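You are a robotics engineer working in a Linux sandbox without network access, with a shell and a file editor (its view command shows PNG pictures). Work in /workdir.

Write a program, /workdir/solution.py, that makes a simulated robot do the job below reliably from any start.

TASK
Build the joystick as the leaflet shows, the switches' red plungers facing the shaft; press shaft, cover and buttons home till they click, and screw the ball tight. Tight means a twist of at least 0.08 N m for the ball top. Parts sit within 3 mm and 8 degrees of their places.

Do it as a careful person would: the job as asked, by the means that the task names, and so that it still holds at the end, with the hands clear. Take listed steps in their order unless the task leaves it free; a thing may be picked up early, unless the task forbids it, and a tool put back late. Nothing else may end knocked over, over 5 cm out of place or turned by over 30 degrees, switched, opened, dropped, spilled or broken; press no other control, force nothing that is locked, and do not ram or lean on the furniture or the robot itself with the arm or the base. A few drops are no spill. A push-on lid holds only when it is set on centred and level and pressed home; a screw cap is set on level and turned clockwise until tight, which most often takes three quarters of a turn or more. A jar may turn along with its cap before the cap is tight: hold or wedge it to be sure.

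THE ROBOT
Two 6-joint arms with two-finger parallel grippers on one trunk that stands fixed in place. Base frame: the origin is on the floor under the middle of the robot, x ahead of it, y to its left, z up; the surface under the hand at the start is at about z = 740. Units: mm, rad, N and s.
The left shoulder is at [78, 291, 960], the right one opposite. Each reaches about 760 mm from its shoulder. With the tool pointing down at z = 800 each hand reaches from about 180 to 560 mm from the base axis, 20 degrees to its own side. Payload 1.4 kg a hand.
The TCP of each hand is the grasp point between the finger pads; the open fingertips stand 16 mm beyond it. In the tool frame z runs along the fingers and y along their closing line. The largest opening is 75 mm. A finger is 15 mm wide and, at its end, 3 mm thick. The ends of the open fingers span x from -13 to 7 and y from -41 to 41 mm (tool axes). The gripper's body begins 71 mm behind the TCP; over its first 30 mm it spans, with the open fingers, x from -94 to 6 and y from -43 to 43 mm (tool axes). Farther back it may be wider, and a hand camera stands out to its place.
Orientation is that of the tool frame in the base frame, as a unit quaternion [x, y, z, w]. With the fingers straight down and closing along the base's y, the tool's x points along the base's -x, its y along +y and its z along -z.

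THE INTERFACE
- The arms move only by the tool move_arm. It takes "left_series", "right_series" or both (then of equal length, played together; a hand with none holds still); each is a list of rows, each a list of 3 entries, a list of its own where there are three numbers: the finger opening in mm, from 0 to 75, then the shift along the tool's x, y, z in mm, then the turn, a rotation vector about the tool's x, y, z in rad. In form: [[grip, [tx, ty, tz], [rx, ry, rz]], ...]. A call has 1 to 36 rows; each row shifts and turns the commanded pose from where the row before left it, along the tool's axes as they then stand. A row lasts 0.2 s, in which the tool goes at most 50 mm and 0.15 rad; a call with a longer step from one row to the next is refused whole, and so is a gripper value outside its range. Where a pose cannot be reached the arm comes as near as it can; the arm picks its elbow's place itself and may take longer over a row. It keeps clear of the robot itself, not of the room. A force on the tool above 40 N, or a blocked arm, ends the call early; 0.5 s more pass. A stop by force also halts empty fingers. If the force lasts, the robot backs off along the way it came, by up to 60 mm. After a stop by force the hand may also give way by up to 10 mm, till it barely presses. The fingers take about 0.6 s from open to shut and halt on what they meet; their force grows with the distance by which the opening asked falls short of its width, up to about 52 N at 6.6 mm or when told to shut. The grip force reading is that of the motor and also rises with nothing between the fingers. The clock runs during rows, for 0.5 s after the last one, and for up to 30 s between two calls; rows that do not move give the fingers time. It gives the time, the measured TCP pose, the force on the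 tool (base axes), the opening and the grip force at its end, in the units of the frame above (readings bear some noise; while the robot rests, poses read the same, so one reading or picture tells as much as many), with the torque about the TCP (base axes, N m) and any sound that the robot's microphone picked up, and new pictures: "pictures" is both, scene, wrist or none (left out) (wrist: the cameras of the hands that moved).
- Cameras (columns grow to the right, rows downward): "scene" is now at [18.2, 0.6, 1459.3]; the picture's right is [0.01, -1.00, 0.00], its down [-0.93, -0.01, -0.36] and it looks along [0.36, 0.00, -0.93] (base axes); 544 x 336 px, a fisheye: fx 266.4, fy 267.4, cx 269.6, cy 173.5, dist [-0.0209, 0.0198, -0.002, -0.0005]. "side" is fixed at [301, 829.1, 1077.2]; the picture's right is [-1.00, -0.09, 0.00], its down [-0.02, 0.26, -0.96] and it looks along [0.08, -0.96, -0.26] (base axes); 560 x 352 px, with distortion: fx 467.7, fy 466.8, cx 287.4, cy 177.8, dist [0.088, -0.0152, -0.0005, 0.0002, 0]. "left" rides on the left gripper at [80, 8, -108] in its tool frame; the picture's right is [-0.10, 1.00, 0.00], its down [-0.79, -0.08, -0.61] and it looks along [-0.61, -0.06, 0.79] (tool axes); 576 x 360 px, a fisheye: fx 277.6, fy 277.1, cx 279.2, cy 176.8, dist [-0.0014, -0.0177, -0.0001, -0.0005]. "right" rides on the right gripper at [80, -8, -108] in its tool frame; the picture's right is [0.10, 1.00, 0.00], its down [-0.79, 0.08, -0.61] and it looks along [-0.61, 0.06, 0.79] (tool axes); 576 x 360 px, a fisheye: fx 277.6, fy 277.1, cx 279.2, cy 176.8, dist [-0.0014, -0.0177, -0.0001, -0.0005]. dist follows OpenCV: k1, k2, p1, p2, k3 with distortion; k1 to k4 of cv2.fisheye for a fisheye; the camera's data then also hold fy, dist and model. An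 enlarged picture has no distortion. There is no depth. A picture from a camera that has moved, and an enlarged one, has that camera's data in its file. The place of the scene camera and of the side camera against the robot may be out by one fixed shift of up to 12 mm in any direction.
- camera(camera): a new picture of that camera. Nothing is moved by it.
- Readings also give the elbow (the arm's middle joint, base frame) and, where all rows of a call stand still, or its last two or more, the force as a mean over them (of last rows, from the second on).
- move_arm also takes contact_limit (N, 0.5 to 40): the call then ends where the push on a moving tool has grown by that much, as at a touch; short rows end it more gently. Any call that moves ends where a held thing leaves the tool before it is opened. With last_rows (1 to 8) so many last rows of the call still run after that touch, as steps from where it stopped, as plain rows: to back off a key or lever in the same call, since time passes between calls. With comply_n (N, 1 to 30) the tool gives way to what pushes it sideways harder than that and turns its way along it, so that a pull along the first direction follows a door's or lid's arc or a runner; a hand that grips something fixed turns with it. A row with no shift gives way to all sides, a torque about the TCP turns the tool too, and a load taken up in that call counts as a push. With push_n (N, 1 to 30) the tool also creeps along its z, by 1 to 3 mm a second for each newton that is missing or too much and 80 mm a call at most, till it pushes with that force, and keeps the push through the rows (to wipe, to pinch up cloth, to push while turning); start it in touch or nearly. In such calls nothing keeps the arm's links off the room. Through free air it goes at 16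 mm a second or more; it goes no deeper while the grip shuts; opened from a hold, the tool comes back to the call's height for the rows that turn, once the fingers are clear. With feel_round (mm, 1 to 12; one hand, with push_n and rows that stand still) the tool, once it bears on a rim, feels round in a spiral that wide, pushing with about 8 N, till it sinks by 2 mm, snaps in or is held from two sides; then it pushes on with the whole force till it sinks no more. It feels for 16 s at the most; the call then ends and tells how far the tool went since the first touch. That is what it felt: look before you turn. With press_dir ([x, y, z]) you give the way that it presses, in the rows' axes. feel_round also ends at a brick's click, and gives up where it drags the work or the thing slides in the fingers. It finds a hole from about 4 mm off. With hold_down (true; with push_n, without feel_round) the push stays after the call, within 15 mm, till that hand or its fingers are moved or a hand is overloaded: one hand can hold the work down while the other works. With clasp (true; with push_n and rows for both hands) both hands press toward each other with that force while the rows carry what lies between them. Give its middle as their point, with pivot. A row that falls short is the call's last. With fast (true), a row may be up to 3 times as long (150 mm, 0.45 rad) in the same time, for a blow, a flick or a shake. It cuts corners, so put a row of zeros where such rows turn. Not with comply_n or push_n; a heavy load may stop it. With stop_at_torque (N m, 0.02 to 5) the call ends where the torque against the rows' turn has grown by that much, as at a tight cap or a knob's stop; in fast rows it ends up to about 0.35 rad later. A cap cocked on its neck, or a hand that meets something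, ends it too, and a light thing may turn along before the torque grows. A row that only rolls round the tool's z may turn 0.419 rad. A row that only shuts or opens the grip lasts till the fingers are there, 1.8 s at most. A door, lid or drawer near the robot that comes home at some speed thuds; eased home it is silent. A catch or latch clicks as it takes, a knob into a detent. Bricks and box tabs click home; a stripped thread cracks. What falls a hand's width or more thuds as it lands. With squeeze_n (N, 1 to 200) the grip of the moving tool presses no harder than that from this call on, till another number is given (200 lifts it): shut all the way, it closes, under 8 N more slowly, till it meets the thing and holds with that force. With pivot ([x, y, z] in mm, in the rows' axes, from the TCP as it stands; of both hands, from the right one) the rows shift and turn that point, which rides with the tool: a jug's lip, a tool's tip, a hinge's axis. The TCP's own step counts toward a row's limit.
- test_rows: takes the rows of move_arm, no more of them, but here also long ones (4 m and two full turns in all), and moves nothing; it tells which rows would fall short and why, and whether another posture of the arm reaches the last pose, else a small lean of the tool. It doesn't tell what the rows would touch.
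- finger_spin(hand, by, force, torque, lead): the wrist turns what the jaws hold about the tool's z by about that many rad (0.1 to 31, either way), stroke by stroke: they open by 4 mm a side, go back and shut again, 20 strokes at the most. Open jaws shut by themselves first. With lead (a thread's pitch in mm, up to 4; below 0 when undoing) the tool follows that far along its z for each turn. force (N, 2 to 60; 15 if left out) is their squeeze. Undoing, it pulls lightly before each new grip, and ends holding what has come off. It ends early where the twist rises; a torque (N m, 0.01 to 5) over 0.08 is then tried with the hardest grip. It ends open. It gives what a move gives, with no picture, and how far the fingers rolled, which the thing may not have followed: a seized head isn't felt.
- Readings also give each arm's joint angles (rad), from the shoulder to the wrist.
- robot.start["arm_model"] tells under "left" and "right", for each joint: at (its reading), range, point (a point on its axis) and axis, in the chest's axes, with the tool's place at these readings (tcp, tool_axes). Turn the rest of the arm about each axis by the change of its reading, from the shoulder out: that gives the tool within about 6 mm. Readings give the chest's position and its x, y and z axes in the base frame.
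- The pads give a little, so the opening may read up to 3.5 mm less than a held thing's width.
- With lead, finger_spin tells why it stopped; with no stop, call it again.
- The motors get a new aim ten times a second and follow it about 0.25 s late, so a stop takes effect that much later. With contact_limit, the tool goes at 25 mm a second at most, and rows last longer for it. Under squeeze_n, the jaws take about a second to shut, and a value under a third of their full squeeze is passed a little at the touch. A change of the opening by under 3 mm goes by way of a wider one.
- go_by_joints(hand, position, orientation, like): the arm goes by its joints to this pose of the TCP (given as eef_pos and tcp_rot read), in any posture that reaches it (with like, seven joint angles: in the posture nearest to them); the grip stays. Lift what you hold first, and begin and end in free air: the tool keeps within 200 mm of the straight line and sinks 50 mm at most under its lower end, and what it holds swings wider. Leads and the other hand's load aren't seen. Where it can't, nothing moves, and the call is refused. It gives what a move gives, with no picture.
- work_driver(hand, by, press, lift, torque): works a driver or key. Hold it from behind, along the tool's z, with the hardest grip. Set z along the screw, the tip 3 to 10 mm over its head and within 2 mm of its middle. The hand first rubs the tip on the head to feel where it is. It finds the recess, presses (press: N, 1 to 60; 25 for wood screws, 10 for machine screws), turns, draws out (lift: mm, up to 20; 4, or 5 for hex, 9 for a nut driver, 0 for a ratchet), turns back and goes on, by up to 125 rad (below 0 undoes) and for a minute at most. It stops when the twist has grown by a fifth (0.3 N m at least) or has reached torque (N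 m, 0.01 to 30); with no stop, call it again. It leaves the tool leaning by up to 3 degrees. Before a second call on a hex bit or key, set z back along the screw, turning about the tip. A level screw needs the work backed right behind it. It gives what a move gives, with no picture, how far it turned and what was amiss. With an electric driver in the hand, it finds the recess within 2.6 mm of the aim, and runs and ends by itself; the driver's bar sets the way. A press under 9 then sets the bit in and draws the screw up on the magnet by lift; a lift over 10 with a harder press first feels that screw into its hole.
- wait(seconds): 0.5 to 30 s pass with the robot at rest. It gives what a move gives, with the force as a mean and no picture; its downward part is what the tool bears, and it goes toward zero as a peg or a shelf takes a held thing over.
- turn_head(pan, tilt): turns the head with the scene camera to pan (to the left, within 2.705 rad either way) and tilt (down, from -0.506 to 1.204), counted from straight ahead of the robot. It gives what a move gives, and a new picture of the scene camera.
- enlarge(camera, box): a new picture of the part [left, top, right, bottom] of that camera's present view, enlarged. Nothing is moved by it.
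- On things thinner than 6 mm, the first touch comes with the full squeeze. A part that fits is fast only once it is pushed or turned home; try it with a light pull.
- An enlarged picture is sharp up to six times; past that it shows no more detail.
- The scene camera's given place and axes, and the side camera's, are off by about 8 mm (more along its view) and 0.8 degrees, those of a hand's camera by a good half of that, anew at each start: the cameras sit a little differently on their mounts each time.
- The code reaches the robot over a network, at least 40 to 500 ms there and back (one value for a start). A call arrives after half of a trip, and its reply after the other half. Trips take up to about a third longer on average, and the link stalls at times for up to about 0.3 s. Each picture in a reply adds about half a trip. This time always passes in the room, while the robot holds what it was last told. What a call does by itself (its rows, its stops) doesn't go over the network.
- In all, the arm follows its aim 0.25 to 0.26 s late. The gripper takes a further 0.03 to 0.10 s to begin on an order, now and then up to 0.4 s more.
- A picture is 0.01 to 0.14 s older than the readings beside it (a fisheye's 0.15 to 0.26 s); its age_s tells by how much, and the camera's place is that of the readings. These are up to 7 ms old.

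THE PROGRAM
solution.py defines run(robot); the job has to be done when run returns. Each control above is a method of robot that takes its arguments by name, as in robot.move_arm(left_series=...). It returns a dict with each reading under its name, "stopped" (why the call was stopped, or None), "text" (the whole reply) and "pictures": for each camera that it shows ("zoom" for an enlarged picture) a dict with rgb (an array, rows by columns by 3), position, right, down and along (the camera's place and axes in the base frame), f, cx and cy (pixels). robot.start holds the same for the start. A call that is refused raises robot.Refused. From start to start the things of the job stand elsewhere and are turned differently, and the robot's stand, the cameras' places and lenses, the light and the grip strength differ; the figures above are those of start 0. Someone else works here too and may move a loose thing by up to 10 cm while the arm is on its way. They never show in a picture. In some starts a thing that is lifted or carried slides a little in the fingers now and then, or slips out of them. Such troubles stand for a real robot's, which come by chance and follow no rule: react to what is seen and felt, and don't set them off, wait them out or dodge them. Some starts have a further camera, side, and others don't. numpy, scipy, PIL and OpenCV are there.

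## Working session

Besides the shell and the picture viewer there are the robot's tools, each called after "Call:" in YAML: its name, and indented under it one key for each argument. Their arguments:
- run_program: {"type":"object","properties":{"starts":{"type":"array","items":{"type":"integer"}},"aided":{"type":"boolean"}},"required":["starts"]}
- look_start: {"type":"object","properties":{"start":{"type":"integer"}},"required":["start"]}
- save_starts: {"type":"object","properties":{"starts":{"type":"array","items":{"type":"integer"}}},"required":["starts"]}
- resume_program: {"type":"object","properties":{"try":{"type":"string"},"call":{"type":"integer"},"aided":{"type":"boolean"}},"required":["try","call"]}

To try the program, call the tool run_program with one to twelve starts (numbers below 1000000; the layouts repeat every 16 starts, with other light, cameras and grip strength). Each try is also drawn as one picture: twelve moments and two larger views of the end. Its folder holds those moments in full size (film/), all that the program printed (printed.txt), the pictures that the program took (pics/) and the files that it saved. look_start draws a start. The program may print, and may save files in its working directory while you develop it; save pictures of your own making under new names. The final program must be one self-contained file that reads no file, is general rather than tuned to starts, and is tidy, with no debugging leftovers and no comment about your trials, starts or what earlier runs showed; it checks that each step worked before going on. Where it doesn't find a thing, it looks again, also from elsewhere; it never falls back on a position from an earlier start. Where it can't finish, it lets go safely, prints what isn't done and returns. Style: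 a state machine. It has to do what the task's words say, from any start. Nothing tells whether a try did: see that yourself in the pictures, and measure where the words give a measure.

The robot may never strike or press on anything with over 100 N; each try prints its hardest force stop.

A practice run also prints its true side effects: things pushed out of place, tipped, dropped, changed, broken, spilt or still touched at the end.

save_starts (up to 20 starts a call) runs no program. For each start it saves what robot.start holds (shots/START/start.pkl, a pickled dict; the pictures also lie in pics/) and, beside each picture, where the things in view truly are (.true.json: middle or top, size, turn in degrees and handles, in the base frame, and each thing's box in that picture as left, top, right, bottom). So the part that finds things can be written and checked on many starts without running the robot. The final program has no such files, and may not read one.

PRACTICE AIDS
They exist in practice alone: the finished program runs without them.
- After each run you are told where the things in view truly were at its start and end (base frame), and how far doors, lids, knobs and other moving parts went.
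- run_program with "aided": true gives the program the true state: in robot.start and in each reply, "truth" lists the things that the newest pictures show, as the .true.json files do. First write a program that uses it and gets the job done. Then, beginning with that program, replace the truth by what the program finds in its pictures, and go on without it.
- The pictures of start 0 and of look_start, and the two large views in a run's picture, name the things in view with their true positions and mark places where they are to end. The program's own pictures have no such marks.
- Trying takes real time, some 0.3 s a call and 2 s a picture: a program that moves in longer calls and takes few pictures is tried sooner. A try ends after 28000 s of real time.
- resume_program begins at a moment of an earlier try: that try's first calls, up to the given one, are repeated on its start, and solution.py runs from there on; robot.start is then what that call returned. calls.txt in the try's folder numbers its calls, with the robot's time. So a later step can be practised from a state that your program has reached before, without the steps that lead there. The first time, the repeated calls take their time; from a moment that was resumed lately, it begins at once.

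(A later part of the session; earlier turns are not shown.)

```bash
cd /workdir && cat src/g_arm.py && cat bl1.py bl2.py dev.py hooks.py build.sh final.sh
```

```text
# ----------------------------------------------------------------------------
# An arm with its gripper and camera
# ----------------------------------------------------------------------------

# Ways to shake the joints loose; the later ones serve where the robot's body is in the way.
DITHERS = [FRICTION * signs * size for size in (1, 0.6, 0.3, 0)
           for signs in ([1, 1, -1, -1, -1, 1], [-1, 1, -1, -1, 1, -1])]
MOST_GIVE = 0.15  # rad by which a joint may be held off its aim


class Arm:
    def __init__(self, robot, world, hand):
        self.robot, self.world, self.hand, self.side = robot, world, hand, SIDES[hand]
        world.arms[hand] = self
        self.take(robot.start)
        self.aim, self.grip, self.droop = self.q, 75.0, np.zeros(6)
        self.whole = robot.start["pictures"][hand]
        self.mount = inverse(forward(self.side, self.q)) @ camera_pose(self.whole)
        self.load = self.held = None
        self.parked = self.tied = False
        self.alternatives = []  # other ways in which the load may sit in the fingers
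        self.measured = False  # a clear picture has shown how the load sits

    def take(self, reply):
        self.reply = reply
        self.q = read_joints(self.hand, reply)
        self.gap = reply[self.hand + "_finger_gap"]
        self.force = np.array(reply[self.hand + "_wrist_force"])
        self.torque = np.array(reply[self.hand + "_torque"])
        self.world.listen(reply)

    @property
    def tool(self):
        return forward(self.side, self.q + self.world.joint_errors(self.hand, self.q))

    def joints(self, tool):
        q = self.world.readings(self.hand, tool)
        if not q[2] > JOINT_LOW[2] - 0.01:
            raise Trouble("a pose is out of reach")
        return q

    def reaches(self, tool):
        return joint_slack(self.world.readings(self.hand, tool)).min() > 0.04

    def aimed(self, q, force=0.0):
        """The command that brings the joints to q, bearing the load and pushing down so hard."""
        weight = self.load.kind.weight if self.load else 0.0
        return q + self.droop + (weight - force) * jacobian(self.side, q)[2] / STIFFNESS

    def strength(self):
        """The hardest push down that the soft joints give in this posture."""
        return MOST_GIVE / np.abs(jacobian(self.side, self.q)[2] / STIFFNESS).max()

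    def leg(self, start, end, stride, count=1):
        """The fewest rows that lead from one set of joint angles to another."""
        tools = [forward(self.side, q) for q in np.linspace(start, end, count + 1)]
        steps = [inverse(a) @ b for a, b in zip(tools, tools[1:])]
        rows = [[self.grip, step[:3, 3].tolist(), rotvec(step[:3, :3]).tolist()] for step in steps]
        excess = max(max(norm(shift) / 45, norm(turn) / 0.14) for _, shift, turn in rows) / stride
        return rows if excess <= 1 else self.leg(start, end, stride, math.ceil(count * excess))

    def rows(self, aims, stride=1):
        aims = [self.aim, *within_limits(aims)]
        return [row for a, b in zip(aims, aims[1:]) for row in self.leg(a, b, stride)]

    def allows(self, aims):
        """Whether the robot will follow these joint angles without meeting its own body."""
        if not any(near_body(forward(self.side, q)) for q in aims):
            return True
        series = {self.hand + "_series": self.rows(aims, 3)[:36]}
        return "fall short" not in self.world.listen(self.robot.test_rows(**series))["text"]

    def confinement(self, tool):
        """The cost of how close the robot's body is to the way down to a pose.

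        The arm that is at work would be in the other's way, so it tries the mirror image."""
        if not near_body(tool):
            return 0.0
        arm = next((arm for arm in self.world.arms.values() if not arm.parked), self)
        mirror = 1 if arm is self else np.array([-1, 1, 1, 1, -1, -1])
        for margin, cost in ((16, 0.0), (10, 1.0), (4, 3.5)):
            q = self.world.readings(self.hand, shifted(tool, [-margin, 0, -3])) * mirror
            if np.isfinite(q).all():
                down = [raised(arm.side, q, tool[2, 3] + up) for up in (200, 70, 50, 30, 15, -3)]
                if arm.allows([raised(arm.side, arm.aim, 950), *down]):
                    return cost
        return np.inf

    def play_first(self, choices):
        """Play the first of these ways that the robot allows."""
        for aims in choices:
            if self.allows(aims):
                return self.play(aims)
        raise Trouble("the robot's body is in the way")

    def play(self, aims):
        """Command these joint angles one after the other."""
        rows, self.aim = self.rows(aims), within_limits(aims[-1])
        for first in range(0, len(rows), 36):
            self.arrive(self.robot.move_arm(**{self.hand + "_series": rows[first:first + 36]}))

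    def arrive(self, reply):
        self.take(reply)
        if reply["stopped"] or "out of reach" in reply["text"]:
            self.aim, self.droop = self.q, np.zeros(6)
            raise Trouble(reply["stopped"] or "the arm fell short")

    def go_by_joints(self, aim):
        """Rows are relative and their small errors add up; this command is absolute."""
        read = forward(self.side, aim)
        reply = self.robot.go_by_joints(
            hand=self.hand, position=read[:3, 3].tolist(),
            orientation=Rotation.from_matrix(read[:3, :3]).as_quat().tolist(),
            like=[float(angle) for angle in self.reply[self.hand + "_joint angles"]])
        self.aim = aim
        self.arrive(reply)

    def line(self, tool, count):
        """Joint angles in so many steps along the straight line to a pose."""
        start = self.tool
        step = difference(tool, start)
        return np.array([self.joints(nudged(start, step * (k + 1) / count)) for k in range(count)])

    def travel(self, tool, grip=None):
        """Go to a pose over all that is in the way, and stay till the arm has come to rest."""
        self.parked = False
        load = placed([self.load.shape.envelope], self.held) if self.load else ()
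        self.grip = self.grip if grip is None else grip
        goal, gap = self.joints(tool), max(self.gap, self.grip)
        paths = (route(self.world, self.hand, self.q, goal, gap, load, floor) for floor in (0, 900))
        self.play_first([self.aimed(q) for q in path + [goal]] for path in paths)
        with suppress(self.robot.Refused):
            self.go_by_joints(self.aim)
        self.play([self.aim])

    def ease(self, tool, speed=2.5, learn=True):
        """Go straight to a pose; a dying dither keeps friction from holding the joints back."""
        step = difference(tool, self.tool)
        path = self.line(tool, max(5, math.ceil(norm(step[:3]) / speed + norm(step[3:]) / 0.05)))
        sizes = [2.0] * (len(path) - 2) + [1.8, 1.6, 1.4, 1.2, 1.0, 0.7, 0, 0]
        aims = np.array([self.aimed(path[min(k, len(path) - 1)]) for k in range(len(sizes))])
        sizes = sizes * (-1.0) ** np.arange(len(sizes), 0, -1)
        self.play_first(aims + np.outer(sizes, dither) for dither in DITHERS)
        miss = difference(self.tool, tool)
        if learn:
            if norm(miss[:3]) > 11:
                raise Trouble("something holds the hand back")
            droop = self.droop + 0.3 * (path[-1] - self.q)
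            self.droop = np.clip(droop, -FRICTION / 2, FRICTION / 2)
        return miss

    def push(self, tool, force):
        """Push straight down with a force, the tool being at about this pose."""
        aim = self.aimed(self.joints(tool), force)
        self.play_first([*np.linspace(self.aim, aim, 4)[1:],
                         *(aim + np.outer([1.6, -1.6, 1.4, -1.2, 0.8, 0], dither))]
                        for dither in DITHERS)

    def set_grip(self, grip):
        self.grip = float(np.clip(grip, 0, 75))
        self.play([self.aim] * 3)

    def swing(self, tool, centre, start, end, force):
        """Turn a pose about the upright through a point, leading each joint by its friction."""
        angles = np.linspace(start, end, math.ceil(abs(end - start) / 0.125) + 1)
        path = np.array([self.joints(swung(tool, centre, angle)) for angle in angles])
        rates = np.gradient(path, abs(angles[1] - start), axis=0)
        lead = 0.7 * FRICTION * np.clip(rates / 0.03, -1, 1)
        self.play([self.aimed(q, force) + ahead for q, ahead in zip(path[1:], lead[1:])])

    def has(self, hold):
        """Whether the fingers' gap is that of this hold."""
        return hold.width - 4.5 < self.gap < hold.spread + 2.5

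    def take_hold(self, part, place, hold):
        self.set_grip(0)
        log("grip", None, [], self.gap, hold.width)  #D
        part.lose()
        if not self.has(hold):
            raise Trouble(f"the fingers did not get the {part.kind.name}")
        held = inverse(self.tool) @ place
        self.load, self.held = part, shifted(held, [0, -apply(held, hold.point)[1], 0])
        if hold.righting:
            self.held = hold.squared(self.held)
        self.alternatives = [hold.squared(self.held)] if hold.skew else []
        part.held, part.leads, self.measured = True, [], False

    def tug(self):
        """Whether the held part is fast: the hand does not follow a light pull."""
        low = self.tool
        self.ease(shifted(low, UP * 8), learn=False)
        log("pull", None, [], difference(self.tool, low)[:3], self.force)  #D
        return self.tool[2, 3] < low[2, 3] + 4

    def let_go(self, grip):
        """Stop pushing, then open."""
        self.play([self.q + self.droop])
        if self.load:
            self.load.held, self.load = False, None
        self.set_grip(grip)

    def withdraw(self):
        """Rise straight out of the work, as far as the arm can."""
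        tool = self.tool
        top = max(0, TABLE + 135 + (self.load.kind.height if self.load else 0) - tool[2, 3])
        for rise, ahead in product(np.linspace(top, 0, 8)[:-1], (0, 20, 50)):
            above = shifted(tool, [ahead, 0, rise])
            if rise > 5 and self.reaches(above) and self.allows(self.line(above, 6)):
                return self.ease(above, 6, learn=False)

    def park(self):
        home = hand_down([230, 430 * self.side, 950])
        if not self.parked:
            if self.world.standing():
                self.travel(home)
            else:
                self.go_by_joints(self.joints(home))
            self.parked = True

    def calibrate(self):
        """Learn how the camera sits from where it sees the fingers."""
        for grip, radius in ((75, 62), (36, 42)):
            self.set_grip(grip)
            view = self.view(apply(self.tool, [0, 0, 8]), radius)
            view.picture.blockers = []
            shape = finger_outline(self.gap)
            expected, _, spread = self.world.expect(view, None)
            fit = view.picture.search(shape, expected, spread, expected[:3, 2], tries=8)
            log("calibrate", view, [(shape, fit)], self.hand, fit.score)  #D
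            if fit.score > GOOD_FIT:
                self.world.learn(view, None, shape, fit)

    def enlarge(self, point, radius):
        trim = self.world.trims[self.hand][:6]
        direction = apply(inverse(self.tool @ nudged(self.mount, trim)), point)
        box = zoom_box(self.whole, direction, radius / norm(direction))
        return self.world.listen(self.robot.enlarge(camera=self.hand, box=box))["pictures"]["zoom"]

    def view(self, point, radius):
        """An enlarged picture round a point."""
        return self.as_view(Picture(self.enlarge(point, radius)))

    def as_view(self, picture):
        """A picture just taken, with the fingers marked as hiding things."""
        trim = self.world.trims[self.hand][:6]
        turn = forward(self.side, self.q)[:3, :3].T @ picture.read[:3, :3]
        mount = pose(self.mount[:3, 3], turn)
        picture.blockers = placed(finger_solids(round(self.gap)), inverse(nudged(mount, trim)))
        return View(self.hand, picture, mount, self.q)
from dev import *
for f,n in (('046_start224',155),('046_start224',223),('046_start208',282),('046_start224',182),('046_start224',273),('046_start208',346)):
    job=state(f,n);w=job.world;plan=job.plan;arm=job.arms[plan.hand];part=plan.part
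    tool=part.place@plan.grasp;gap=Clutter(w,part).opening(tool,plan.hold.spread)[0]
    above=shifted(tool,UP*(job.headroom()+3));goal=arm.joints(above)
    path=route(w,arm.hand,arm.q,goal,max(arm.gap,gap+16),(),0)
    print(f,n,plan.hand,'parked',[a.parked for a in job.arms.values()],'trim',w.trims[arm.hand][6:]*1e3,'yaw',round(heading(tool@pose(matrix=FLIP))*57.3),'q',arm.joints(tool))
    aims=[arm.aimed(q) for q in path+[goal]];t=forward(arm.side,arm.aim)
    rows=arm.rows(aims)
    for k,(g,s,r) in enumerate(rows):
        t=t@pose(s,rot(r))
        if k>=len(rows)-10 and n not in(273,346): print('  ',k+1,t[:3,3].round(),'roll axis',apply(t,[-44,0,-110]).round(),'minx',apply(t,gripper_corners(gap+16))[:,0].min().round(),'yaw',round(heading(t@pose(matrix=FLIP))*57.3))
    t=forward(arm.side,arm.joints(tool));print('   grasp',t[:3,3].round(),'roll axis',apply(t,[-44,0,-110]).round(),apply(t,[-44,0,-166]).round(),'minx',apply(t,gripper_corners(gap))[:,0].min().round())
from dev import *
Arm.confinement=lambda s,t:0.0
for f,n in (('046_start224',147),('046_start224',171),('046_start224',257),('046_start208',271),('046_start208',331)):
    job=state(f,n);w=job.world;part=job.loose_parts()[0]
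    g=Grips(w,part,SWITCH.skews);base=g.costs.copy();st=strains(w,part.place@g.grasps,LIFT);g.at(part.place)
    print(f,n,part.place[:3,3],round(heading(part.place)*57.3),w.trims['left'][6:]*1e3)
    order=np.argsort(g.costs.min(0))[:7]
    for k in order:
        t=g.tools[k];h=g.holds[k]
        print('   w',h.width,'skew',h.skew,'yaw',round(heading(t@pose(matrix=FLIP))*57.3),'tilt',round(math.asin(-t[2,0]),2),'base',base[k].round(2),'strain',st[:,k],'total',g.costs[:,k],'room',round(g.clutter.opening(t,h.spread)[1],1),'axis',apply(t,[-44,0,-110])[0].round())
import glob,pickle,time,json,os,sys
for _f in sorted(glob.glob('/workdir/src/[a-z]_*.py')): exec(compile(open(_f).read(),_f,'exec'))
np.set_printoptions(precision=2,suppress=True,linewidth=170)
from mont import mont
DEG=np.array([1,1,1,57.3,57.3,57.3])
def draw(pic,items,gain=1.5):
    im=np.clip(255*(pic.rgb[...,::-1]/255.)**(1/gain),0,255).astype(np.uint8).copy()
    for k,(sh,T) in enumerate(items):
        P,_=pic.visible_edges(sh,T)
        for x,y in pic.pixels(apply(T,P)): cv2.circle(im,(int(x*16),int(y*16)),12,[(0,255,255),(255,0,255),(0,255,0)][k%3],-1,cv2.LINE_AA,4)
    return im
def truth_pose(t):
    y=np.radians(t['yaw']);c=np.array(t['centre'],float);c[2]=t['foot_top_z'][0]
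    if t['name']=='micro switch': return pose(c,yaw=y+np.pi)@pose([2.9,-2.1,0])
    return pose(c,yaw=y)
def log(*a): pass
KINDS={k.name:k for k in KIT}
class Un(pickle.Unpickler):
    def persistent_load(s,p): return KINDS[p[1]] if p[0]=='kind' else None if p[0]=='robot' else globals()[p[1]]
    def find_class(s,m,n):
        return globals()[n] if n in globals() and not m.startswith(('numpy','scipy','builtins')) else super().find_class(m,n)
def state(folder,n):
    return Un(open(glob.glob(f'/workdir/runs/{folder}*/s{n:03d}.state')[0],'rb')).load()[0]
def loadview(folder,name):
    d=pickle.load(open(glob.glob(f'/workdir/runs/{folder}*/{name}*.pkl')[0],'rb'))
    r=d['read'];pic=Picture(dict(rgb=cv2.imdecode(d['rgb'],1),f=d['f'],cx=d['centre'][0],cy=d['centre'][1],position=r[:3,3],right=r[:3,0],down=r[:3,1],along=r[:3,2]))
    pic.blockers=d['blockers']
    return View(d['camera'],pic,d['mount'],d['joints']),d
import pickle,time,os,glob,sys
np.set_printoptions(precision=1,suppress=True,linewidth=170)
DEG=np.array([1,1,1,57.3,57.3,57.3])
class Counted:
    Refused=Exception
    def __init__(s,r): s.r=r;s.n=0;s.start=r.start;s.Refused=r.Refused;s.truth={};s.clock=0
    def __getattr__(s,k):
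        f=getattr(s.r,k)
        def g(**kw):
            s.n+=1;r=f(**kw);s.clock=r.get('clock',s.clock);s.last=r
            if 'truth' in r and r['truth']: s.truth=r['truth']
            odd=[l for l in r['text'].split('\n') if 'joints allow' not in l and not l.startswith(('left_','right_','chest','head','clock','stops so far')) and l.strip()]
            if k not in('enlarge','test_rows','turn_head') and odd: print('   !',s.n,k,' | '.join(odd)[:400])
            return r
        return g
R=None;T0=time.time();LOGN=[0]
def log(tag,view,items,*a):
    LOGN[0]+=1;name=''
    if view is not None:
        pic=view.picture;name=f'v{R.n:03d}_{tag}'
        im=np.clip(255*(pic.rgb[...,::-1]/255.)**(1/1.4),0,255).astype(np.uint8).copy()
        for k,(sh,fit) in enumerate(items):
            P,_=pic.visible_edges(sh,fit.pose)
            for x,y in pic.pixels(apply(fit.pose,P)): cv2.circle(im,(int(x*16),int(y*16)),12,[(0,255,255),(255,0,255),(0,255,0)][k%3],-1,cv2.LINE_AA,4)
        cv2.imwrite(name+'.jpg',im)
        if tag!='survey': pickle.dump(dict(rgb=cv2.imencode('.png',pic.rgb)[1],f=pic.focal,centre=pic.centre,read=pic.read,blockers=pic.blockers,mount=view.mount,joints=view.joints,camera=view.camera,poses=[f.pose for _,f in items],a=a),open(name+'.pkl','wb'))
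    print(f'{R.n:3d} {tag}',*[round(x,2) if isinstance(x,float) else x for x in a],flush=True)
KINDS={k.name:k for k in KIT}
class Pk(pickle.Pickler):
    def persistent_id(s,o):
        if isinstance(o,Kind): return ('kind',o.name)
        if isinstance(o,Counted): return ('robot',)
        if isinstance(o,type) and o.__module__==Job.__module__: return ('cls',o.__name__)
class Un(pickle.Unpickler):
    def persistent_load(s,p): return KINDS[p[1]] if p[0]=='kind' else R if p[0]=='robot' else globals()[p[1]]
def checkpoint(job,state):
    print(f'== {state.__name__} call {R.n} clock {R.clock:.0f} real {time.time()-T0:.0f}',flush=True)
    if state.__name__=='recover': truth(R,True)
    with open(f's{R.n:03d}.state','wb') as f: Pk(f).dump((job,state.__name__))
def resume(folder,n):
    job,name=Un(open(glob.glob(f'/workdir/runs/{folder}*/s{n:03d}.state')[0],'rb')).load();R.n=n
    return job,getattr(job,name)
def truth(R,every=False):
    if 'truth' not in R.start: return
    b=[t for t in R.truth if t['name']=='joystick base']
    c=b[0]['centre'] if b else None
    print('   T',*[(t['name'][-6:],*map(int,t['centre']),int(t['yaw']),t['tilt']) for t in R.truth if 'mailer' not in t['name'] and (every or c is None or norm(np.subtract(t['centre'],c)[:2])<60)])
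def summary():
    sys.stdout.flush();print('.'*1500)
def sabotage(job,chance={'switch':0.6},skip=()):
    rg=np.random.default_rng(int(abs(job.arms['left'].q[0])*1e5));play=Arm.play;plan={}
    def play2(self,aims):
        step=job.step
        if self.load and step and self.gap>5 and not self.load.host and self.grip==0 and not job.plan.relay:
            if step.name not in plan: plan[step.name]=int(rg.integers(1,7)) if rg.random()<chance.get(step.kind.name,1) and step.name not in skip else -1
            plan[step.name]-=1
            if plan[step.name]==0:
                k=max(1,int(len(aims)*rg.uniform(0.3,0.9)));play(self,aims[:k])
                self.set_grip(self.gap+8);self.set_grip(0);self.aim=self.q
                raise Trouble('TEST DROP')
        return play(self,aims)
    Arm.play=play2
#!/bin/bash
# usage: build.sh [extra files]
cd /workdir; python3 - "$@" <<'P'
import sys,glob
open('solution.py','w').write('\n\n'.join(open(f).read() for f in sorted(glob.glob('src/[a-z]_*.py'))+sys.argv[1:]))
P
python3 -m py_compile solution.py
#!/bin/bash
cd /workdir; python3 - <<'P'
import glob
parts=[''.join(l for l in open(f) if not l.rstrip().endswith('#D')) for f in sorted(glob.glob('src/[a-z]_*.py'))]
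s=open('head.txt').read()+'\n'+'\n\n'.join(parts+[open('tail.txt').read()])
open('solution.py','w').write(s)
P
python3 -m py_compile solution.py; wc solution.py; awk 'length>100{print FILENAME": "FNR": "length}' solution.py; grep -n "log(\|#D\|DEG\|truth\|checkpoint\|open(" solution.py | grep -v "np.log("
```

```bash
cd /workdir && ls runs | tail -40 && for d in runs/046_*; do echo $d; grep -h "Trouble" $d/printed.txt; done; cat rep.sh
```

```text
040_start118
040_start119
040_start120
040_start121
040_start122
040_start123
040_start128
041_start113
041_start114
041_start116
041_start118
042_start129
042_start131
042_start133
042_start134
043_start133
044_start133
045_start208
045_start209
045_start210
045_start211
045_start212
045_start213
045_start214
045_start215
045_start216
045_start217
045_start218
045_start220
046_start208
046_start209
046_start219
046_start220
046_start221
046_start222
046_start223
046_start224
046_start225
046_start236
047_start224
runs/046_start208
Trouble in carry: the base is not where it was
Trouble in fetch: stopped in row 19 (right hand): the arm was blocked (arm near the robot's body); the commanded pose is now the measured one
Trouble in fetch: the arm fell short
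Trouble in start_thread: a pose is out of reach
runs/046_start209
Trouble in fetch: the sleeve is not where it was
runs/046_start219
Trouble in fetch: the sleeve is not where it was
Trouble in start_thread: a pose is out of reach
runs/046_start220
Trouble in align: a pose is out of reach
Trouble in start_thread: a pose is out of reach
runs/046_start221
runs/046_start222
runs/046_start223
runs/046_start224
Trouble in fetch: stopped in row 15 (left hand): the arm was blocked (arm near the robot's body); the commanded pose is now the measured one
Trouble in fetch: the arm fell short
Trouble in fetch: stopped in row 18 (right hand): the arm was blocked (arm near the robot's body); the commanded pose is now the measured one
runs/046_start225
Trouble in fetch: the switch is not where it was
runs/046_start236
Trouble in align: a pose is out of reach
Trouble in fetch: the switch is not where it was
#!/bin/bash
# usage: rep.sh 029
for d in /workdir/runs/$1_start*; do echo "## $(basename $d) $(grep '^==' $d/printed.txt | tail -1)"; grep -n "Trouble\|Not done\|is built\|Error\|Traceback\| ! " $d/printed.txt | grep -v "heard: snap$" | grep -v "move_arm stops so far" | cut -c1-170 | head -${2:-10}; done
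```

```bash
cd /workdir && cat ed.py && cat src/e_world.py
```

```text
def sub(f,a,b):
    f=f if '.' in f else [x for x in __import__('glob').glob('/workdir/src/*.py') if x.split('/')[-1][0]==f][0]
    s=open(f).read();assert s.count(a)==1,(f,s.count(a),a);open(f,'w').write(s.replace(a,b))
# ----------------------------------------------------------------------------
# The world: one Kalman filter over the things' poses and the errors of arms and cameras
# ----------------------------------------------------------------------------

GOOD_FIT = 0.55
MOUNT_DOUBT = [3.5, 3.5, 5, 0.007, 0.007, 0.007]
ARM_DOUBT = [0.012, 0.02, 0.02, 0.025, 0.025, 0.07, 0.015, 0.015]  # six offsets, two sags
SCENE_DOUBT = [9, 9, 9, 0.012, 0.012, 0.012]


class Thing:
    """A thing on the bench. One that sits in another has a seat in its host's frame."""

    def __init__(self, kind, block):
        self.kind, self.block = kind, block
        self.pose = self.host = self.seat = None
        self.riders = []
        self.held = False
        self.leads = []  # where to look for it; it has some only if it may have toppled

    @property
    def known(self):
        return (self.host or self).pose is not None

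    @property
    def toppled(self):
        return lean(self.place) > 0.15

    @property
    def covered(self):
        return any(rider.kind is COVER for rider in (self.host or self).riders)

    @property
    def place(self):
        return self.pose if self.host is None else self.host.pose @ self.seat

    @property
    def shape(self):
        if not self.riders:
            return self.kind.shape
        shape = Shape(self.kind.shape.spacing).add(self.kind.shape, pose())
        for rider in self.riders:
            shape.add(rider.kind.shape, rider.seat, edges=rider.kind in (COVER, SHAFT))
        shape.skin = np.concatenate(
            [self.kind.shape.skin] + [apply(r.seat, r.kind.shape.skin) for r in self.riders])
        return shape

    def sit(self, host, seat):
        self.lose()
        self.host, self.seat = host, seat
        host.riders.append(self)

    def lose(self):
        if self.host:
            self.host.riders.remove(self)
        self.pose = self.host = self.seat = None

    def fall(self, near):
        self.lose()
        self.leads = [below(near)]


@dataclass
class View:
    """A picture, with the joint readings and the camera's nominal pose on its carrier."""
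    camera: str
    picture: Picture
    mount: np.ndarray
    joints: np.ndarray = None


class World:
    def __init__(self):
        doubts = {"left": MOUNT_DOUBT + ARM_DOUBT, "right": MOUNT_DOUBT + ARM_DOUBT,
                  "scene": SCENE_DOUBT, **{k: [1] * 6 for k in range(len(KIT))}}
        ends = np.cumsum([len(doubt) for doubt in doubts.values()])
        self.blocks = {key: slice(end - len(doubts[key]), end) for key, end in zip(doubts, ends)}
        self.covariance = np.diag(np.concatenate(list(doubts.values())) ** 2)
        self.trims = {camera: np.zeros(len(doubts[camera])) for camera in [*SIDES, "scene"]}
        self.things = [Thing(kind, self.blocks[k]) for k, kind in enumerate(KIT)]
        self.arms, self.bench, self.click = {}, None, False
        self.caution = 1.0  # the share of each thing's margin that the hands keep

    def listen(self, reply):
        heard = " ".join(line for line in reply["text"].splitlines() if "heard" in line)
        self.click |= "snap" in heard or "click" in heard
        return reply

    def all(self, kind):
        return [thing for thing in self.things if thing.kind is kind]

    def the(self, kind):
        return self.all(kind)[0]

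    def standing(self):
        return [thing for thing in self.things if thing.pose is not None]

    def missing(self):
        """The things that are out of sight and presumably upright."""
        return [thing for thing in self.things if thing.pose is None
                and not (thing.host or thing.held or thing.leads)]

    def fallen(self):
        return next((thing for thing in self.things if thing.leads and not thing.known), None)

    def is_taken(self, part, at):
        """Whether another part of this kind is known to lie there."""
        kind = part.kind
        return any(norm(apply(at, kind.middle) - apply(other.place, kind.middle)) < 0.7 * kind.reach
                   for other in self.all(kind) if other is not part and other.known)

    def joint_errors(self, hand, q, trim=None):
        """True minus read joint angles; shoulder and elbow sag with the arm's reach."""
        trim = self.trims[hand] if trim is None else trim
        fore = np.sin(q[..., 1] + q[..., 2])
        errors = np.zeros_like(q) + trim[6:12]
        errors[..., 1] += trim[12] * (np.sin(q[..., 1]) + fore - 1.2)
        errors[..., 2] += trim[13] * (fore - 0.7)
        return errors

    def readings(self, hand, tools):
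        """What the joints will read when the tool truly has these poses."""
        q = joints_for(SIDES[hand], tools)
        return q - self.joint_errors(hand, q)

    def camera(self, view, trim=None):
        trim = self.trims[view.camera] if trim is None else trim
        mount = nudged(view.mount, trim[:6])
        if view.joints is None:
            return mount
        errors = self.joint_errors(view.camera, view.joints, trim)
        return forward(SIDES[view.camera], view.joints + errors) @ mount

    def put(self, thing, at, shift, turn):
        """Believe the thing to stand there, give or take so much sideways and in yaw."""
        thing.lose()
        thing.pose = at
        self.covariance[thing.block] = self.covariance[:, thing.block] = 0
        loose = 8 if thing.kind.rough else 1
        doubt = np.array([shift, shift, 0.4 * loose, 0.004 * loose, 0.004 * loose,
                          turn if thing.kind.period else 0.01])
        self.covariance[thing.block, thing.block] = np.diag(doubt ** 2)

    def put_anyhow(self, thing, at):
        """Believe the thing to lie roughly like this, on whatever bears it."""
        self.put(thing, at, 0, 0)
        tip = 0.2 if thing.kind.topple else 0.002
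        self.covariance[thing.block, thing.block] = spread_of(
            at, [15] * 3, [tip, tip, 0.2 if thing.kind.period else 0.01])

    def doubt(self, thing, shift, turn):
        more = np.array([shift, shift, 0.1, 0.001, 0.001, turn if thing.kind.period else 0])
        self.covariance[thing.block, thing.block] += np.diag(more ** 2)

    def expect(self, view, thing):
        """The thing's pose in the camera (None: the tool's), its slopes and its covariance."""
        def seen(trim):
            if thing is None:
                return inverse(nudged(view.mount, trim[:6]))
            return inverse(self.camera(view, trim)) @ thing.pose

        trim = self.trims[view.camera]
        expected = seen(trim)
        slopes = np.zeros((6, len(self.covariance)))
        slopes[:, self.blocks[view.camera]] = np.transpose(
            [difference(seen(trim + step), expected) / 1e-4 for step in np.eye(len(trim)) * 1e-4])
        wobble = np.array([0.15] * 3 + [0.002] * 3)
        if thing is not None:
            slopes[:, thing.block] = np.kron(np.eye(2), self.camera(view)[:3, :3].T)
            wobble = np.array([0.7] * 3 + [0.003] * 3) * (2 if view.joints is None else 1)
            wobble *= 6 if thing.kind.rough else 1
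        return expected, slopes, slopes @ self.covariance @ slopes.T + np.diag(wobble ** 2)

    def find(self, view, thing, shift=0.0, turn=0.0):
        """The best fit of a thing that may have moved by about so much."""
        expected, _, spread = self.expect(view, thing)
        up = self.camera(view)[2, :3]
        spread = spread + spread_of(inverse(self.camera(view)), [shift, shift, 0], [0, 0, turn])
        period = thing.kind.period if lean(thing.pose) < 0.3 else 2 * math.pi
        return view.picture.search(thing.shape, expected, spread, up, period)

    def learn(self, view, thing, shape, fit):
        """Take a fit into the filter; returns the pose as this very picture has it."""
        if thing is not None:
            turn = heading(self.camera(view) @ fit.pose @ inverse(thing.pose))
            if abs(turn) > 0.15:
                thing.pose = nudged(thing.pose, np.r_[0, 0, 0, UP * turn])
        expected, slopes, spread = self.expect(view, thing)
        fit = view.picture.refine(shape, fit.pose, expected, spread, (3, 2, 2))
        gain = self.covariance @ slopes.T
        step = gain @ np.linalg.solve(spread, difference(fit.pose, expected))
        weight = np.linalg.solve(np.eye(6) + fit.information @ spread, fit.information)
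        self.covariance -= gain @ (weight + weight.T) / 2 @ gain.T
        for camera, trim in self.trims.items():
            trim += step[self.blocks[camera]]
        for other in self.standing():
            other.pose = nudged(other.pose, step[other.block])
        return self.camera(view) @ fit.pose

    def solids_near(self, point, skip, reach=170):
        return [planes for other in self.standing()
                if other is not skip and not other.kind.rough
                and norm(other.pose[:3, 3] - point) < reach
                for planes in placed(other.shape.solids, other.pose)]


class Survey:
    """Checks the known things in a view from above, and looks for the missing ones."""

    def __init__(self, world, view):
        self.world, self.view, self.picture = world, view, view.picture
        self.masks = colour_masks(self.picture)
        self.rim = cv2.convexHull(large_areas(self.masks["mat"], 0.15))
        bench = cv2.fillConvexPoly(np.zeros(self.picture.size[::-1], np.uint8), self.rim, 1)
        self.allowed = cv2.dilate(bench, np.ones((15, 161), np.uint8))
        self.free = np.ones_like(bench)

    def whole(self):
        """The view shows all of the bench."""
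        world = self.world
        for thing in world.standing():
            fit = world.find(self.view, thing)
            if fit.score > GOOD_FIT and self.is_new(thing, fit):
                self.accept(thing, fit)
            else:
                thing.pose = None
        for thing in world.missing():
            self.discover(thing)
        if thing := world.fallen():
            thing.leads[1:] = [guess[:3, 3] for guess in self.guesses(thing.kind)[:4]]
        world.bench = self.on_level(self.rim[:, 0], 0)[:, :2]

    def partial(self):
        """The view shows a part of the bench."""
        for thing in self.world.standing():
            self.take_up(thing, Fit(self.world.expect(self.view, thing)[0]))
        for thing in self.world.missing():
            if not thing.kind.rough:
                self.discover(thing)

    def on_level(self, pixels, height):
        """Where these pixels look at this height above the table."""
        camera = self.world.camera(self.view)
        flat = (np.atleast_2d(pixels) - self.picture.centre) / self.picture.focal
        rays = at_height(flat, 1) @ camera[:3, :3].T
        return camera[:3, 3] + rays * (TABLE + height - camera[2, 3]) / rays[:, 2:]

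    def area(self, thing, fit):
        pixels = self.picture.pixels(apply(fit.pose, thing.kind.shape.skin)).clip(-9000, 9000)
        return cv2.fillConvexPoly(np.zeros_like(self.free), cv2.convexHull(np.int32(pixels)), 1)

    def is_new(self, thing, fit):
        """Whether the fit covers mostly what is neither mat nor a thing found before."""
        area = self.area(thing, fit)
        return (area * self.free * ~self.masks["mat"]).sum() > 0.45 * area.sum()

    def accept(self, thing, fit):
        self.world.learn(self.view, thing, thing.shape, fit)
        self.take_up(thing, fit)

    def take_up(self, thing, fit):
        self.free[cv2.dilate(self.area(thing, fit), np.ones((5, 5), np.uint8)) > 0] = 0
        if thing.riders:
            self.picture.blockers += placed(thing.shape.solids, fit.pose)

    def leaflet_guess(self):
        """The largest light area stands on the edge that is nearest to the robot."""
        light = self.masks["light"] * self.free * self.allowed
        area = large_areas(light, 1)
        rim = area[np.roll(light, -4, 0)[area[:, 1], area[:, 0]] == 0]
        points = self.on_level(rim, 3)[:, :2]
        guesses = []
        for yaw in ladder(0.6, 0.01) if len(area) > 20000 else ():
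            depth, side = (points @ rot(UP * yaw)[:2, :2]).T
            front = 3 * np.bincount((depth / 3).round().clip(0).astype(int)).argmax()
            edge = side[abs(depth - front) < 3]
            at = pose(yaw=yaw) @ pose([front + 94, np.median(edge), TABLE], yaw=-math.pi / 2)
            guesses.append((len(edge), at))
        return [max(guesses, key=lambda guess: guess[0])[1]] if guesses else []

    def guesses(self, kind):
        if kind is LEAFLET:
            return self.leaflet_guess()
        radius, height, _ = kind.patch
        scale = self.picture.focal / (self.picture.read[2, 3] - TABLE - height)
        clutter = (self.masks["light"] | self.masks["dark"]) * self.free
        pixels = patches(self.masks[kind.colour] * self.free, clutter, radius * scale,
                         self.allowed, 6)
        return [pose([*self.on_level(pixel, height)[0, :2], TABLE], yaw=-math.pi / 2)
                for pixel in pixels]

    def patches_near(self, point, kind, clue):
        """Where a clue shows, but for on the fingers and on known things that look alike."""
        back, solids = inverse(self.world.camera(self.view)), list(self.picture.blockers)
        for other in self.world.things:
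            dark = clue.colour == "dark" and other.kind.clues[-1].colour == "dark"
            if other.known and (other.kind is kind or dark and not other.covered):
                solids += placed([other.kind.shape.envelope], back @ other.place)
        pixels = np.mgrid[:self.free.shape[1]:6, :self.free.shape[0]:6].T
        spots = self.on_level(pixels.reshape(-1, 2), 0)
        wanted = np.linalg.norm(spots - point, axis=1) < 130
        wanted[wanted] = ~hidden(apply(back, spots[wanted]), np.zeros(3), solids, skin=-2.5)
        wanted = cv2.resize(np.uint8(wanted).reshape(pixels.shape[:2]), self.picture.size.tolist())
        height = kind.patch[1]
        scale = self.picture.focal / (self.picture.read[2, 3] - TABLE - height)
        found = patches(self.masks[clue.colour] * wanted, 0 * wanted, clue.radius * scale, 1, 3)
        return [self.on_level(pixel, height)[0] for pixel in found]

    def in_holder(self):
        """Whether the shaft is seen standing in its holder."""
        holder = self.world.the(HOLDER)
        if holder.pose is None:
            return False
        expected = self.world.expect(self.view, holder)[0] @ SHAFT_IN_HOLDER
        spread = spread_of(expected, [1.5, 1.5, 1], [0.04, 0.04, 0.05])
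        fit = self.picture.search(SHAFT.shape, expected, spread, expected[:3, 2], SHAFT.period)
        return fit.score > GOOD_FIT

    def discover(self, thing):
        kind, camera = thing.kind, self.world.camera(self.view)
        if kind is SHAFT and self.in_holder():
            thing.sit(self.world.the(HOLDER), SHAFT_IN_HOLDER)
            return
        turn = {LEAFLET: 0.015, FEEDER: 0.1}.get(kind, 3 if kind.period else 0.01)
        best, slack = Fit(None), kind.patch[2] / 2.5
        for guess in self.guesses(COVER if thing.covered else kind):
            expected = inverse(camera) @ guess
            spread = spread_of(expected, [slack, slack, 3], [0.012, 0.012, turn])
            fit = self.picture.search(thing.shape, expected, spread, camera[2, :3], kind.period, 8)
            if fit.merit > best.merit and self.is_new(thing, fit):
                best = fit
            if best.score > 0.8:
                break
        if best.score > {LEAFLET: 0.1, FEEDER: 0.4, RING: 0.45}.get(kind, GOOD_FIT):
            at = camera @ best.pose
            self.world.put(thing, pose([*at[:2, 3], TABLE], yaw=heading(at)), 100, 1)
            self.accept(thing, best)
```

```bash
cd /workdir && cat src/h_eyes.py && grep -B12 -A6 "Trouble in align" runs/046_start236/printed.txt | cut -c1-200; cat go0.py go1.py go.py
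```

```text
# ----------------------------------------------------------------------------
# Looking
# ----------------------------------------------------------------------------


class Eyes:
    def __init__(self, robot, world):
        self.robot, self.world = robot, world

    def scan_from_head(self):
        scene = self.robot.turn_head(pan=0.0, tilt=1.05)["pictures"]["scene"]
        back = inverse(camera_pose(scene))
        boxes = [zoom_box(scene, apply(back, [x, y, TABLE]), 0.22)
                 for x, y in product((290, 570), (-270, 10, 290))]
        picture = top_view([self.robot.enlarge(camera="scene", box=box)["pictures"]["zoom"]
                            for box in boxes])
        view = View("scene", picture, picture.read)
        Survey(self.world, view).whole()
        log("survey", view, [(t.shape, Fit(self.world.expect(view, t)[0])) for t in self.world.standing()], [t.kind.name for t in self.world.missing()])  #D

    def scan_from_hand(self, arm, point):
        tiles = [arm.enlarge(point + arm.tool[:3, 1] * aside, 150) for aside in (-230, 0, 230)]
        view = arm.as_view(top_view(tiles))
        log("survey", view, [(t.shape, Fit(self.world.expect(view, t)[0])) for t in self.world.standing()], [t.kind.name for t in self.world.missing()])  #D
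        return Survey(self.world, view)

    def hunt(self, arm, part, lead):
        """Look round a point for a part that may lie any way round, and on anything."""
        part.lose()
        survey, base = self.scan_from_hand(arm, lead), self.world.the(BASE)
        if base.known and norm(below(base.pose[:3, 3]) - lead) < BASE.radius:
            with suppress(Trouble):
                self.see(survey.view, base)
        best = (0.0, None, Fit(None))
        for clue in part.kind.clues:
            for spot in [lead] * (part.kind is SHAFT) + survey.patches_near(lead, part.kind, clue):
                if best[2].score < 0.75:
                    best = max(best, self.examine(arm, part, clue, spot), key=lambda item: item[0])
        _, view, fit = best
        if fit.score > 0.5:
            self.world.put_anyhow(part, self.world.camera(view) @ fit.pose)
            self.world.learn(view, part, part.shape, fit)

    def examine(self, arm, part, clue, spot):
        """The best fit of the part on the line of sight to a spot: its weight, view and fit."""
        def best_from(starts):
            fits = [picture.refine(shape, at, at, spread, (14, 10, 8, 6, 4, 3, 2, 2))
                    for at in starts]
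            return max((fit for fit in fits
                        if fit.count > 90 and not self.world.is_taken(part, camera @ fit.pose)),
                       key=lambda fit: picture.weight(shape, fit), default=Fit(starts[0]))

        kind, shape, step = part.kind, part.shape, max(4.5, part.kind.reach / 7)
        view = arm.view(spot, 1.5 * kind.reach + clue.slack + 10)
        picture, camera = view.picture, self.world.camera(view)
        solids, back = self.world.solids_near(spot, part), inverse(camera)
        ray = spot + np.outer(np.linspace(0.25, 0, 25), camera[:3, 3] - spot)
        if solids:
            spot = ray[np.r_[outside(ray[:-1], solids) < 8, True].argmax()]
        starts = [back @ pose(spot, matrix) @ pose(-clue.point) for matrix in kind.attitudes(step)]
        starts = picture.likeliest(shape, starts, clue.slack, step / 2.8, 150)
        picture.blockers += placed(solids, back)
        spread = np.diag(np.r_[4, 4, 12, [0.2 if kind.topple else 0.002] * 3] ** 2)
        fit = best_from(starts)
        if kind.topple > 3:
            fit = best_from([fit.pose, fit.pose @ pose(2 * kind.middle, FLIP)])
        log("hunt", view, [(shape, fit)], kind.name, clue.colour, fit.score, fit.count, (camera @ fit.pose)[:3, 3], round(lean(camera @ fit.pose) * 57.3), spot)  #D
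        return picture.weight(shape, fit), view, fit

    def see(self, view, thing, least=GOOD_FIT):
        """Where a standing thing is according to this view, unless the hand's load hides it."""
        world, picture = self.world, view.picture
        own, expected = picture.blockers, world.expect(view, thing)[0]
        shown = picture.visible_edges(thing.shape, expected)[0]
        if world.arms[view.camera].load and len(shown) < 30:
            return thing.pose
        solids = world.solids_near(thing.pose[:3, 3], thing)
        picture.blockers = own + placed(solids, inverse(world.camera(view)))
        fit = world.find(view, thing)
        if fit.score < least + 0.15:
            moved = world.find(view, thing, 5, 0.1 if thing.kind.period else 0)
            if moved.score > max(fit.score + 0.12, GOOD_FIT + 0.1):
                world.doubt(thing, 5, 0.1)
                fit = moved
        log("see", view, [(thing.shape, fit)], thing.kind.name, round(fit.score, 2), fit.count, difference(world.camera(view) @ fit.pose, thing.pose) * DEG)  #D
        if fit.score < least:
            raise Trouble(f"the {thing.kind.name} is not where it was")
        seen = world.learn(view, thing, thing.shape, fit)
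        picture.blockers = own
        return seen

    def see_load(self, arm, view):
        """Measure how the held part sits in the fingers, and let it hide what is behind it."""
        kind, picture, base = arm.load.kind, view.picture, self.world.the(BASE)
        own, tool = picture.blockers, self.world.expect(view, None)[0]
        if base.pose is not None and kind is not COVER:
            picture.blockers = own + placed(base.shape.solids, self.world.expect(view, base)[0])
        expected = tool @ arm.held
        fit = max((self.fit_load(picture, kind, tool, tool @ held, arm.measured)
                   for held in (arm.held, *arm.alternatives)), key=lambda fit: fit.score)
        arm.alternatives = []
        log("load", view, [(kind.shape, fit)], kind.name, fit.score, fit.count, difference(inverse(tool) @ fit.pose, arm.held) * DEG)  #D
        if fit.count < 60 or arm.measured and 0.35 < fit.score < GOOD_FIT:
            fit = Fit(expected)
        elif fit.score < 0.45:
            raise Trouble(f"the {kind.name} is not seen in the fingers")
        arm.held, arm.measured = inverse(tool) @ fit.pose, arm.measured or fit.score > 0.75
        picture.blockers = own + placed(kind.shape.solids, fit.pose)

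    @staticmethod
    def fit_load(picture, kind, tool, expected, measured):
        """The part sits as expected unless it clearly fits better slid, or askew in the jaws."""
        def within(shift, turn, more=0.0):
            lever = np.eye(6)
            lever[:3, 3:] = np.cross(np.eye(3), apply(tool, [0, 0, 10]) - expected[:3, 3])
            spread = lever @ spread_of(tool, shift, turn) @ lever.T + more
            return picture.search(kind.shape, expected, spread, expected[:3, 2], kind.period, 6)

        if measured:
            fit = within([0.4, 0.3, 0.15], [0.004] * 3)
            slid = within([3, 0.5, 4], [0.01, 0.07, 0.04])
            log("slid", None, [], fit.score, slid.score, difference(inverse(tool) @ slid.pose, inverse(tool) @ expected) * DEG)  #D
            return slid if slid.score > max(fit.score + 0.12, 0.72) else fit
        fit = within([1.2, 0.5, 0.25], [0.01, 0.015, 0.015])
        slid = within([3, 0.5, 4], [0.01, 0.025, 0.04])
        log("slid", None, [], fit.score, slid.score, difference(inverse(tool) @ slid.pose, inverse(tool) @ expected) * DEG)  #D
        deeper = abs(difference(slid.pose, expected)[:3] @ tool[:3, 2])
        if slid.score > fit.score + (0.04 if deeper > 2.2 else 0.1):
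            fit = slid
        if fit.score < 0.65 and kind.period:
            askew = within([3, 1, 3], [0.01] * 3, spread_of(expected, [0] * 3, [0, 0, 0.3]))
            fit = askew if askew.score > fit.score + 0.1 else fit
        return fit

    def see_seated(self, view, part, seat):
        """The pose, in the base's frame, of a part that should be on a seat; None if unseen."""
        base, kind, picture = part.host, part.kind, view.picture
        own, back = picture.blockers, inverse(self.world.camera(view))
        picture.blockers = own + placed(kind.shape.solids, back @ base.pose @ seat)
        frame = self.see(view, base, 0.4)
        frame = inverse(self.world.camera(view)) @ frame
        picture.blockers = own + placed(base.kind.shape.solids, frame)
        for rider in base.riders:
            if rider is not part:
                picture.blockers += placed(rider.kind.shape.solids, frame @ rider.seat)
        spread = spread_of(frame, [0.6, 0.6, 4], [0.03, 0.03, 0.03])
        fit = picture.search(kind.shape, frame @ seat, spread, frame[:3, 2], kind.period)
        log("seated", view, [(kind.shape, fit)], kind.name, fit.score, fit.count, difference(inverse(frame) @ fit.pose, seat) * DEG)  #D
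        return inverse(frame) @ fit.pose if fit.score > 0.45 else None
== choose call 28 clock 30 real 35
 28 plan switch 1 switch left (-2.9, 0, 8) 0.38 3.58 [478.2 197.4 740. ] False 0.0 1.0
== fetch call 28 clock 30 real 36
 35 see switch 0.91 290 [4.9 0.9 1.  0.3 0.4 0.1]
 37 see switch 0.82 289 [ 0.4 -0.5  0.3  0.1  0.1  0. ]
 38 down [-0.1 -0.2 -0.5 -0.  -0.  -0.1] [ 1.2  1.2 -2.3  0.5  0.  -0.2]
 39 grip 32.8 33.8
== carry call 40 clock 50 real 47
 44 slid 0.94 0.94 [-0.1 -0.  -0.1  0.9  0.4  0.3]
 44 load switch 0.94 253 [-0.2 -0.  -0.   0.8  0.3  0.5]
 44 see base 0.9 715 [ 7.6 -2.8  3.9 -0.3 -0.2  0.3]
== align call 44 clock 54 real 52
Trouble in align: a pose is out of reach
== recover call 44 clock 54 real 52
   T ('k base', 587, 123, 756, 83, 0) ('switch', 427, 67, 745, 79, 0) ('switch', 590, 125, 800, -96, 1) ('switch', 380, 126, 745, -3, 0) ('switch', 511, -20, 745, -136, 0) ('r ring', 468, 135, 746, -1
== survey call 44 clock 54 real 52
 54 survey []
== look_around call 54 clock 61 real 65
== sight call 54 clock 61 real 65
def run(robot):
    global R
    R=Counted(robot);job=Job(R)
    job.run(job.prepare)
    print(' '*3000)
def run(robot):
    global R
    R=Counted(robot);job=Job(R);sabotage(job)
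    job.run(job.prepare)
    print(' '*3000)
def run(robot):
    global R
    R=Counted(robot);job,st=resume('046_start224',155)
    try: st()
    except Trouble as t:
        arm=job.arm;print(t);print(arm.reply['text'][:900])
        print('tool',arm.tool[:3,3],'read',forward(arm.side,arm.q)[:3,3],arm.q*57.3)
    arm=job.arms['left'];arm.withdraw();arm.travel(hand_down([330,20,900],0,0))
    # the least x that test_rows allows
    for yaw,tilt in ((0,0),(0,-0.2),(0,-0.37),(-0.5,-0.37),(-0.8,0),(-0.8,-0.37),(-1.35,0),(-1.57,0),(-2,0),(-2,0.38),(-2.5,0.38),(0.6,-0.37)):
        out=[]
        for z in (756,785,815,845,875):
            lo,hi=120,330
            for _ in range(7):
                x=(lo+hi)/2
                qs=[joints_for(1,hand_down([xx,20,z],yaw,tilt)) for xx in (330,x)]
                ok=np.isfinite(qs).all() and joint_slack(np.array(qs)).min()>0 and 'fall short' not in R.test_rows(left_series=arm.rows(qs,3)[:36])['text']
                lo,hi=(lo,x) if ok else (x,hi)
            t=hand_down([hi,20,z],yaw,tilt)
            out.append((round(hi),round(apply(t,gripper_corners(40))[:,0].min()),round(apply(t,[-44,0,-110])[0])))
        print(yaw,tilt,out)
```

```bash
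cd /workdir && for d in runs/046_*; do echo $d; grep -h " tight " $d/printed.txt | cut -c1-200; grep -A3 " tight " $d/printed.txt | grep "see base" | cut -c1-150; done; grep -B8 " tight " runs/046_start221/printed.txt | cut -c1-200
```

```text
runs/046_start208
882 tight 37.97 [ 8. 10.  7.  5. 13. 17. 41. 51.]
886 see base 0.92 447 [ 2.8 -1.4  0.2  0.1  0.  -3.3]
runs/046_start209
769 tight 39.23 [ 8.  7. 14. 17. 26. 23. 56. 59.]
773 see base 0.9 486 [ -3.1   4.   -0.3  -0.1   0.2 -10.6]
runs/046_start219
726 tight 37.79 [12. 15. 13. 11. 22. 22. 41. 32.]
730 see base 0.9 345 [ 3.8  3.9 -0.1 -0.1  0.1 -3.4]
runs/046_start220
758 tight 38.03 [ 6. 13.  5. 11. 20. 20. 74. 71.]
762 see base 0.91 327 [  2.6   3.4   0.4  -0.2  -0.1 -10.2]
runs/046_start221
623 tight 38.65 [ 9.  8. 15. 23. 19. 18. 42. 55.]
627 see base 0.9 460 [-11.1   8.5  -0.4  -0.4   0.3 -24.5]
runs/046_start222
701 tight 37.69 [ 6.  8.  3. 10. 15. 17. 50. 41.]
705 see base 0.9 323 [-3.9  1.2  0.2 -0.  -0.  -8.9]
runs/046_start223
639 tight 37.69 [ 6.  8.  8.  9. 14. 23. 51. 49.]
643 see base 0.94 484 [-2.5 -0.5 -0.4 -0.1  0.  -7.9]
runs/046_start224
783 tight 37.94 [ 7.  6.  7. 10. 14. 23. 57. 51.]
787 see base 0.92 489 [-0.1  0.9 -0.5 -0.   0.1 -7.2]
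runs/046_start225
759 tight 37.69 [ 5. 10.  4. 12. 15. 23. 53. 42.]
764 see base 0.84 468 [ -2.3  -1.   -0.3  -0.1   0.1 -10.1]
runs/046_start236
766 tight 38.13 [12. 11. 12. 13. 18. 27. 54. 57.]
770 see base 0.9 348 [ 2.6  0.4  0.4 -0.2 -0.1 -7.5]
573 see base 0.92 487 [ 0.5  0.8  0.   0.2 -0.3 -0. ]
589 turned 34.6 [ 3. 10.  7.  8. 10. 10.  8. 10.  9. 10.  5. 10.  8.  7.] 33.1
== screw call 592 clock 1000 real 1098
593 see base 0.9 484 [-0.9 -0.6 -0.1 -0.1  0.1  0. ]
609 turned 37.3 [ 9. 10. 13.  9. 10. 12.  9. 10. 10.  7.  6.  5.  6. 12.] 32.9
== screw call 612 clock 1029 real 1139
613 see base 0.9 524 [-1.1 -0.4  0.  -0.  -0.1 -1. ]
== check_ball call 623 clock 1042 real 1166
623 tight 38.65 [ 9.  8. 15. 23. 19. 18. 42. 55.]
```

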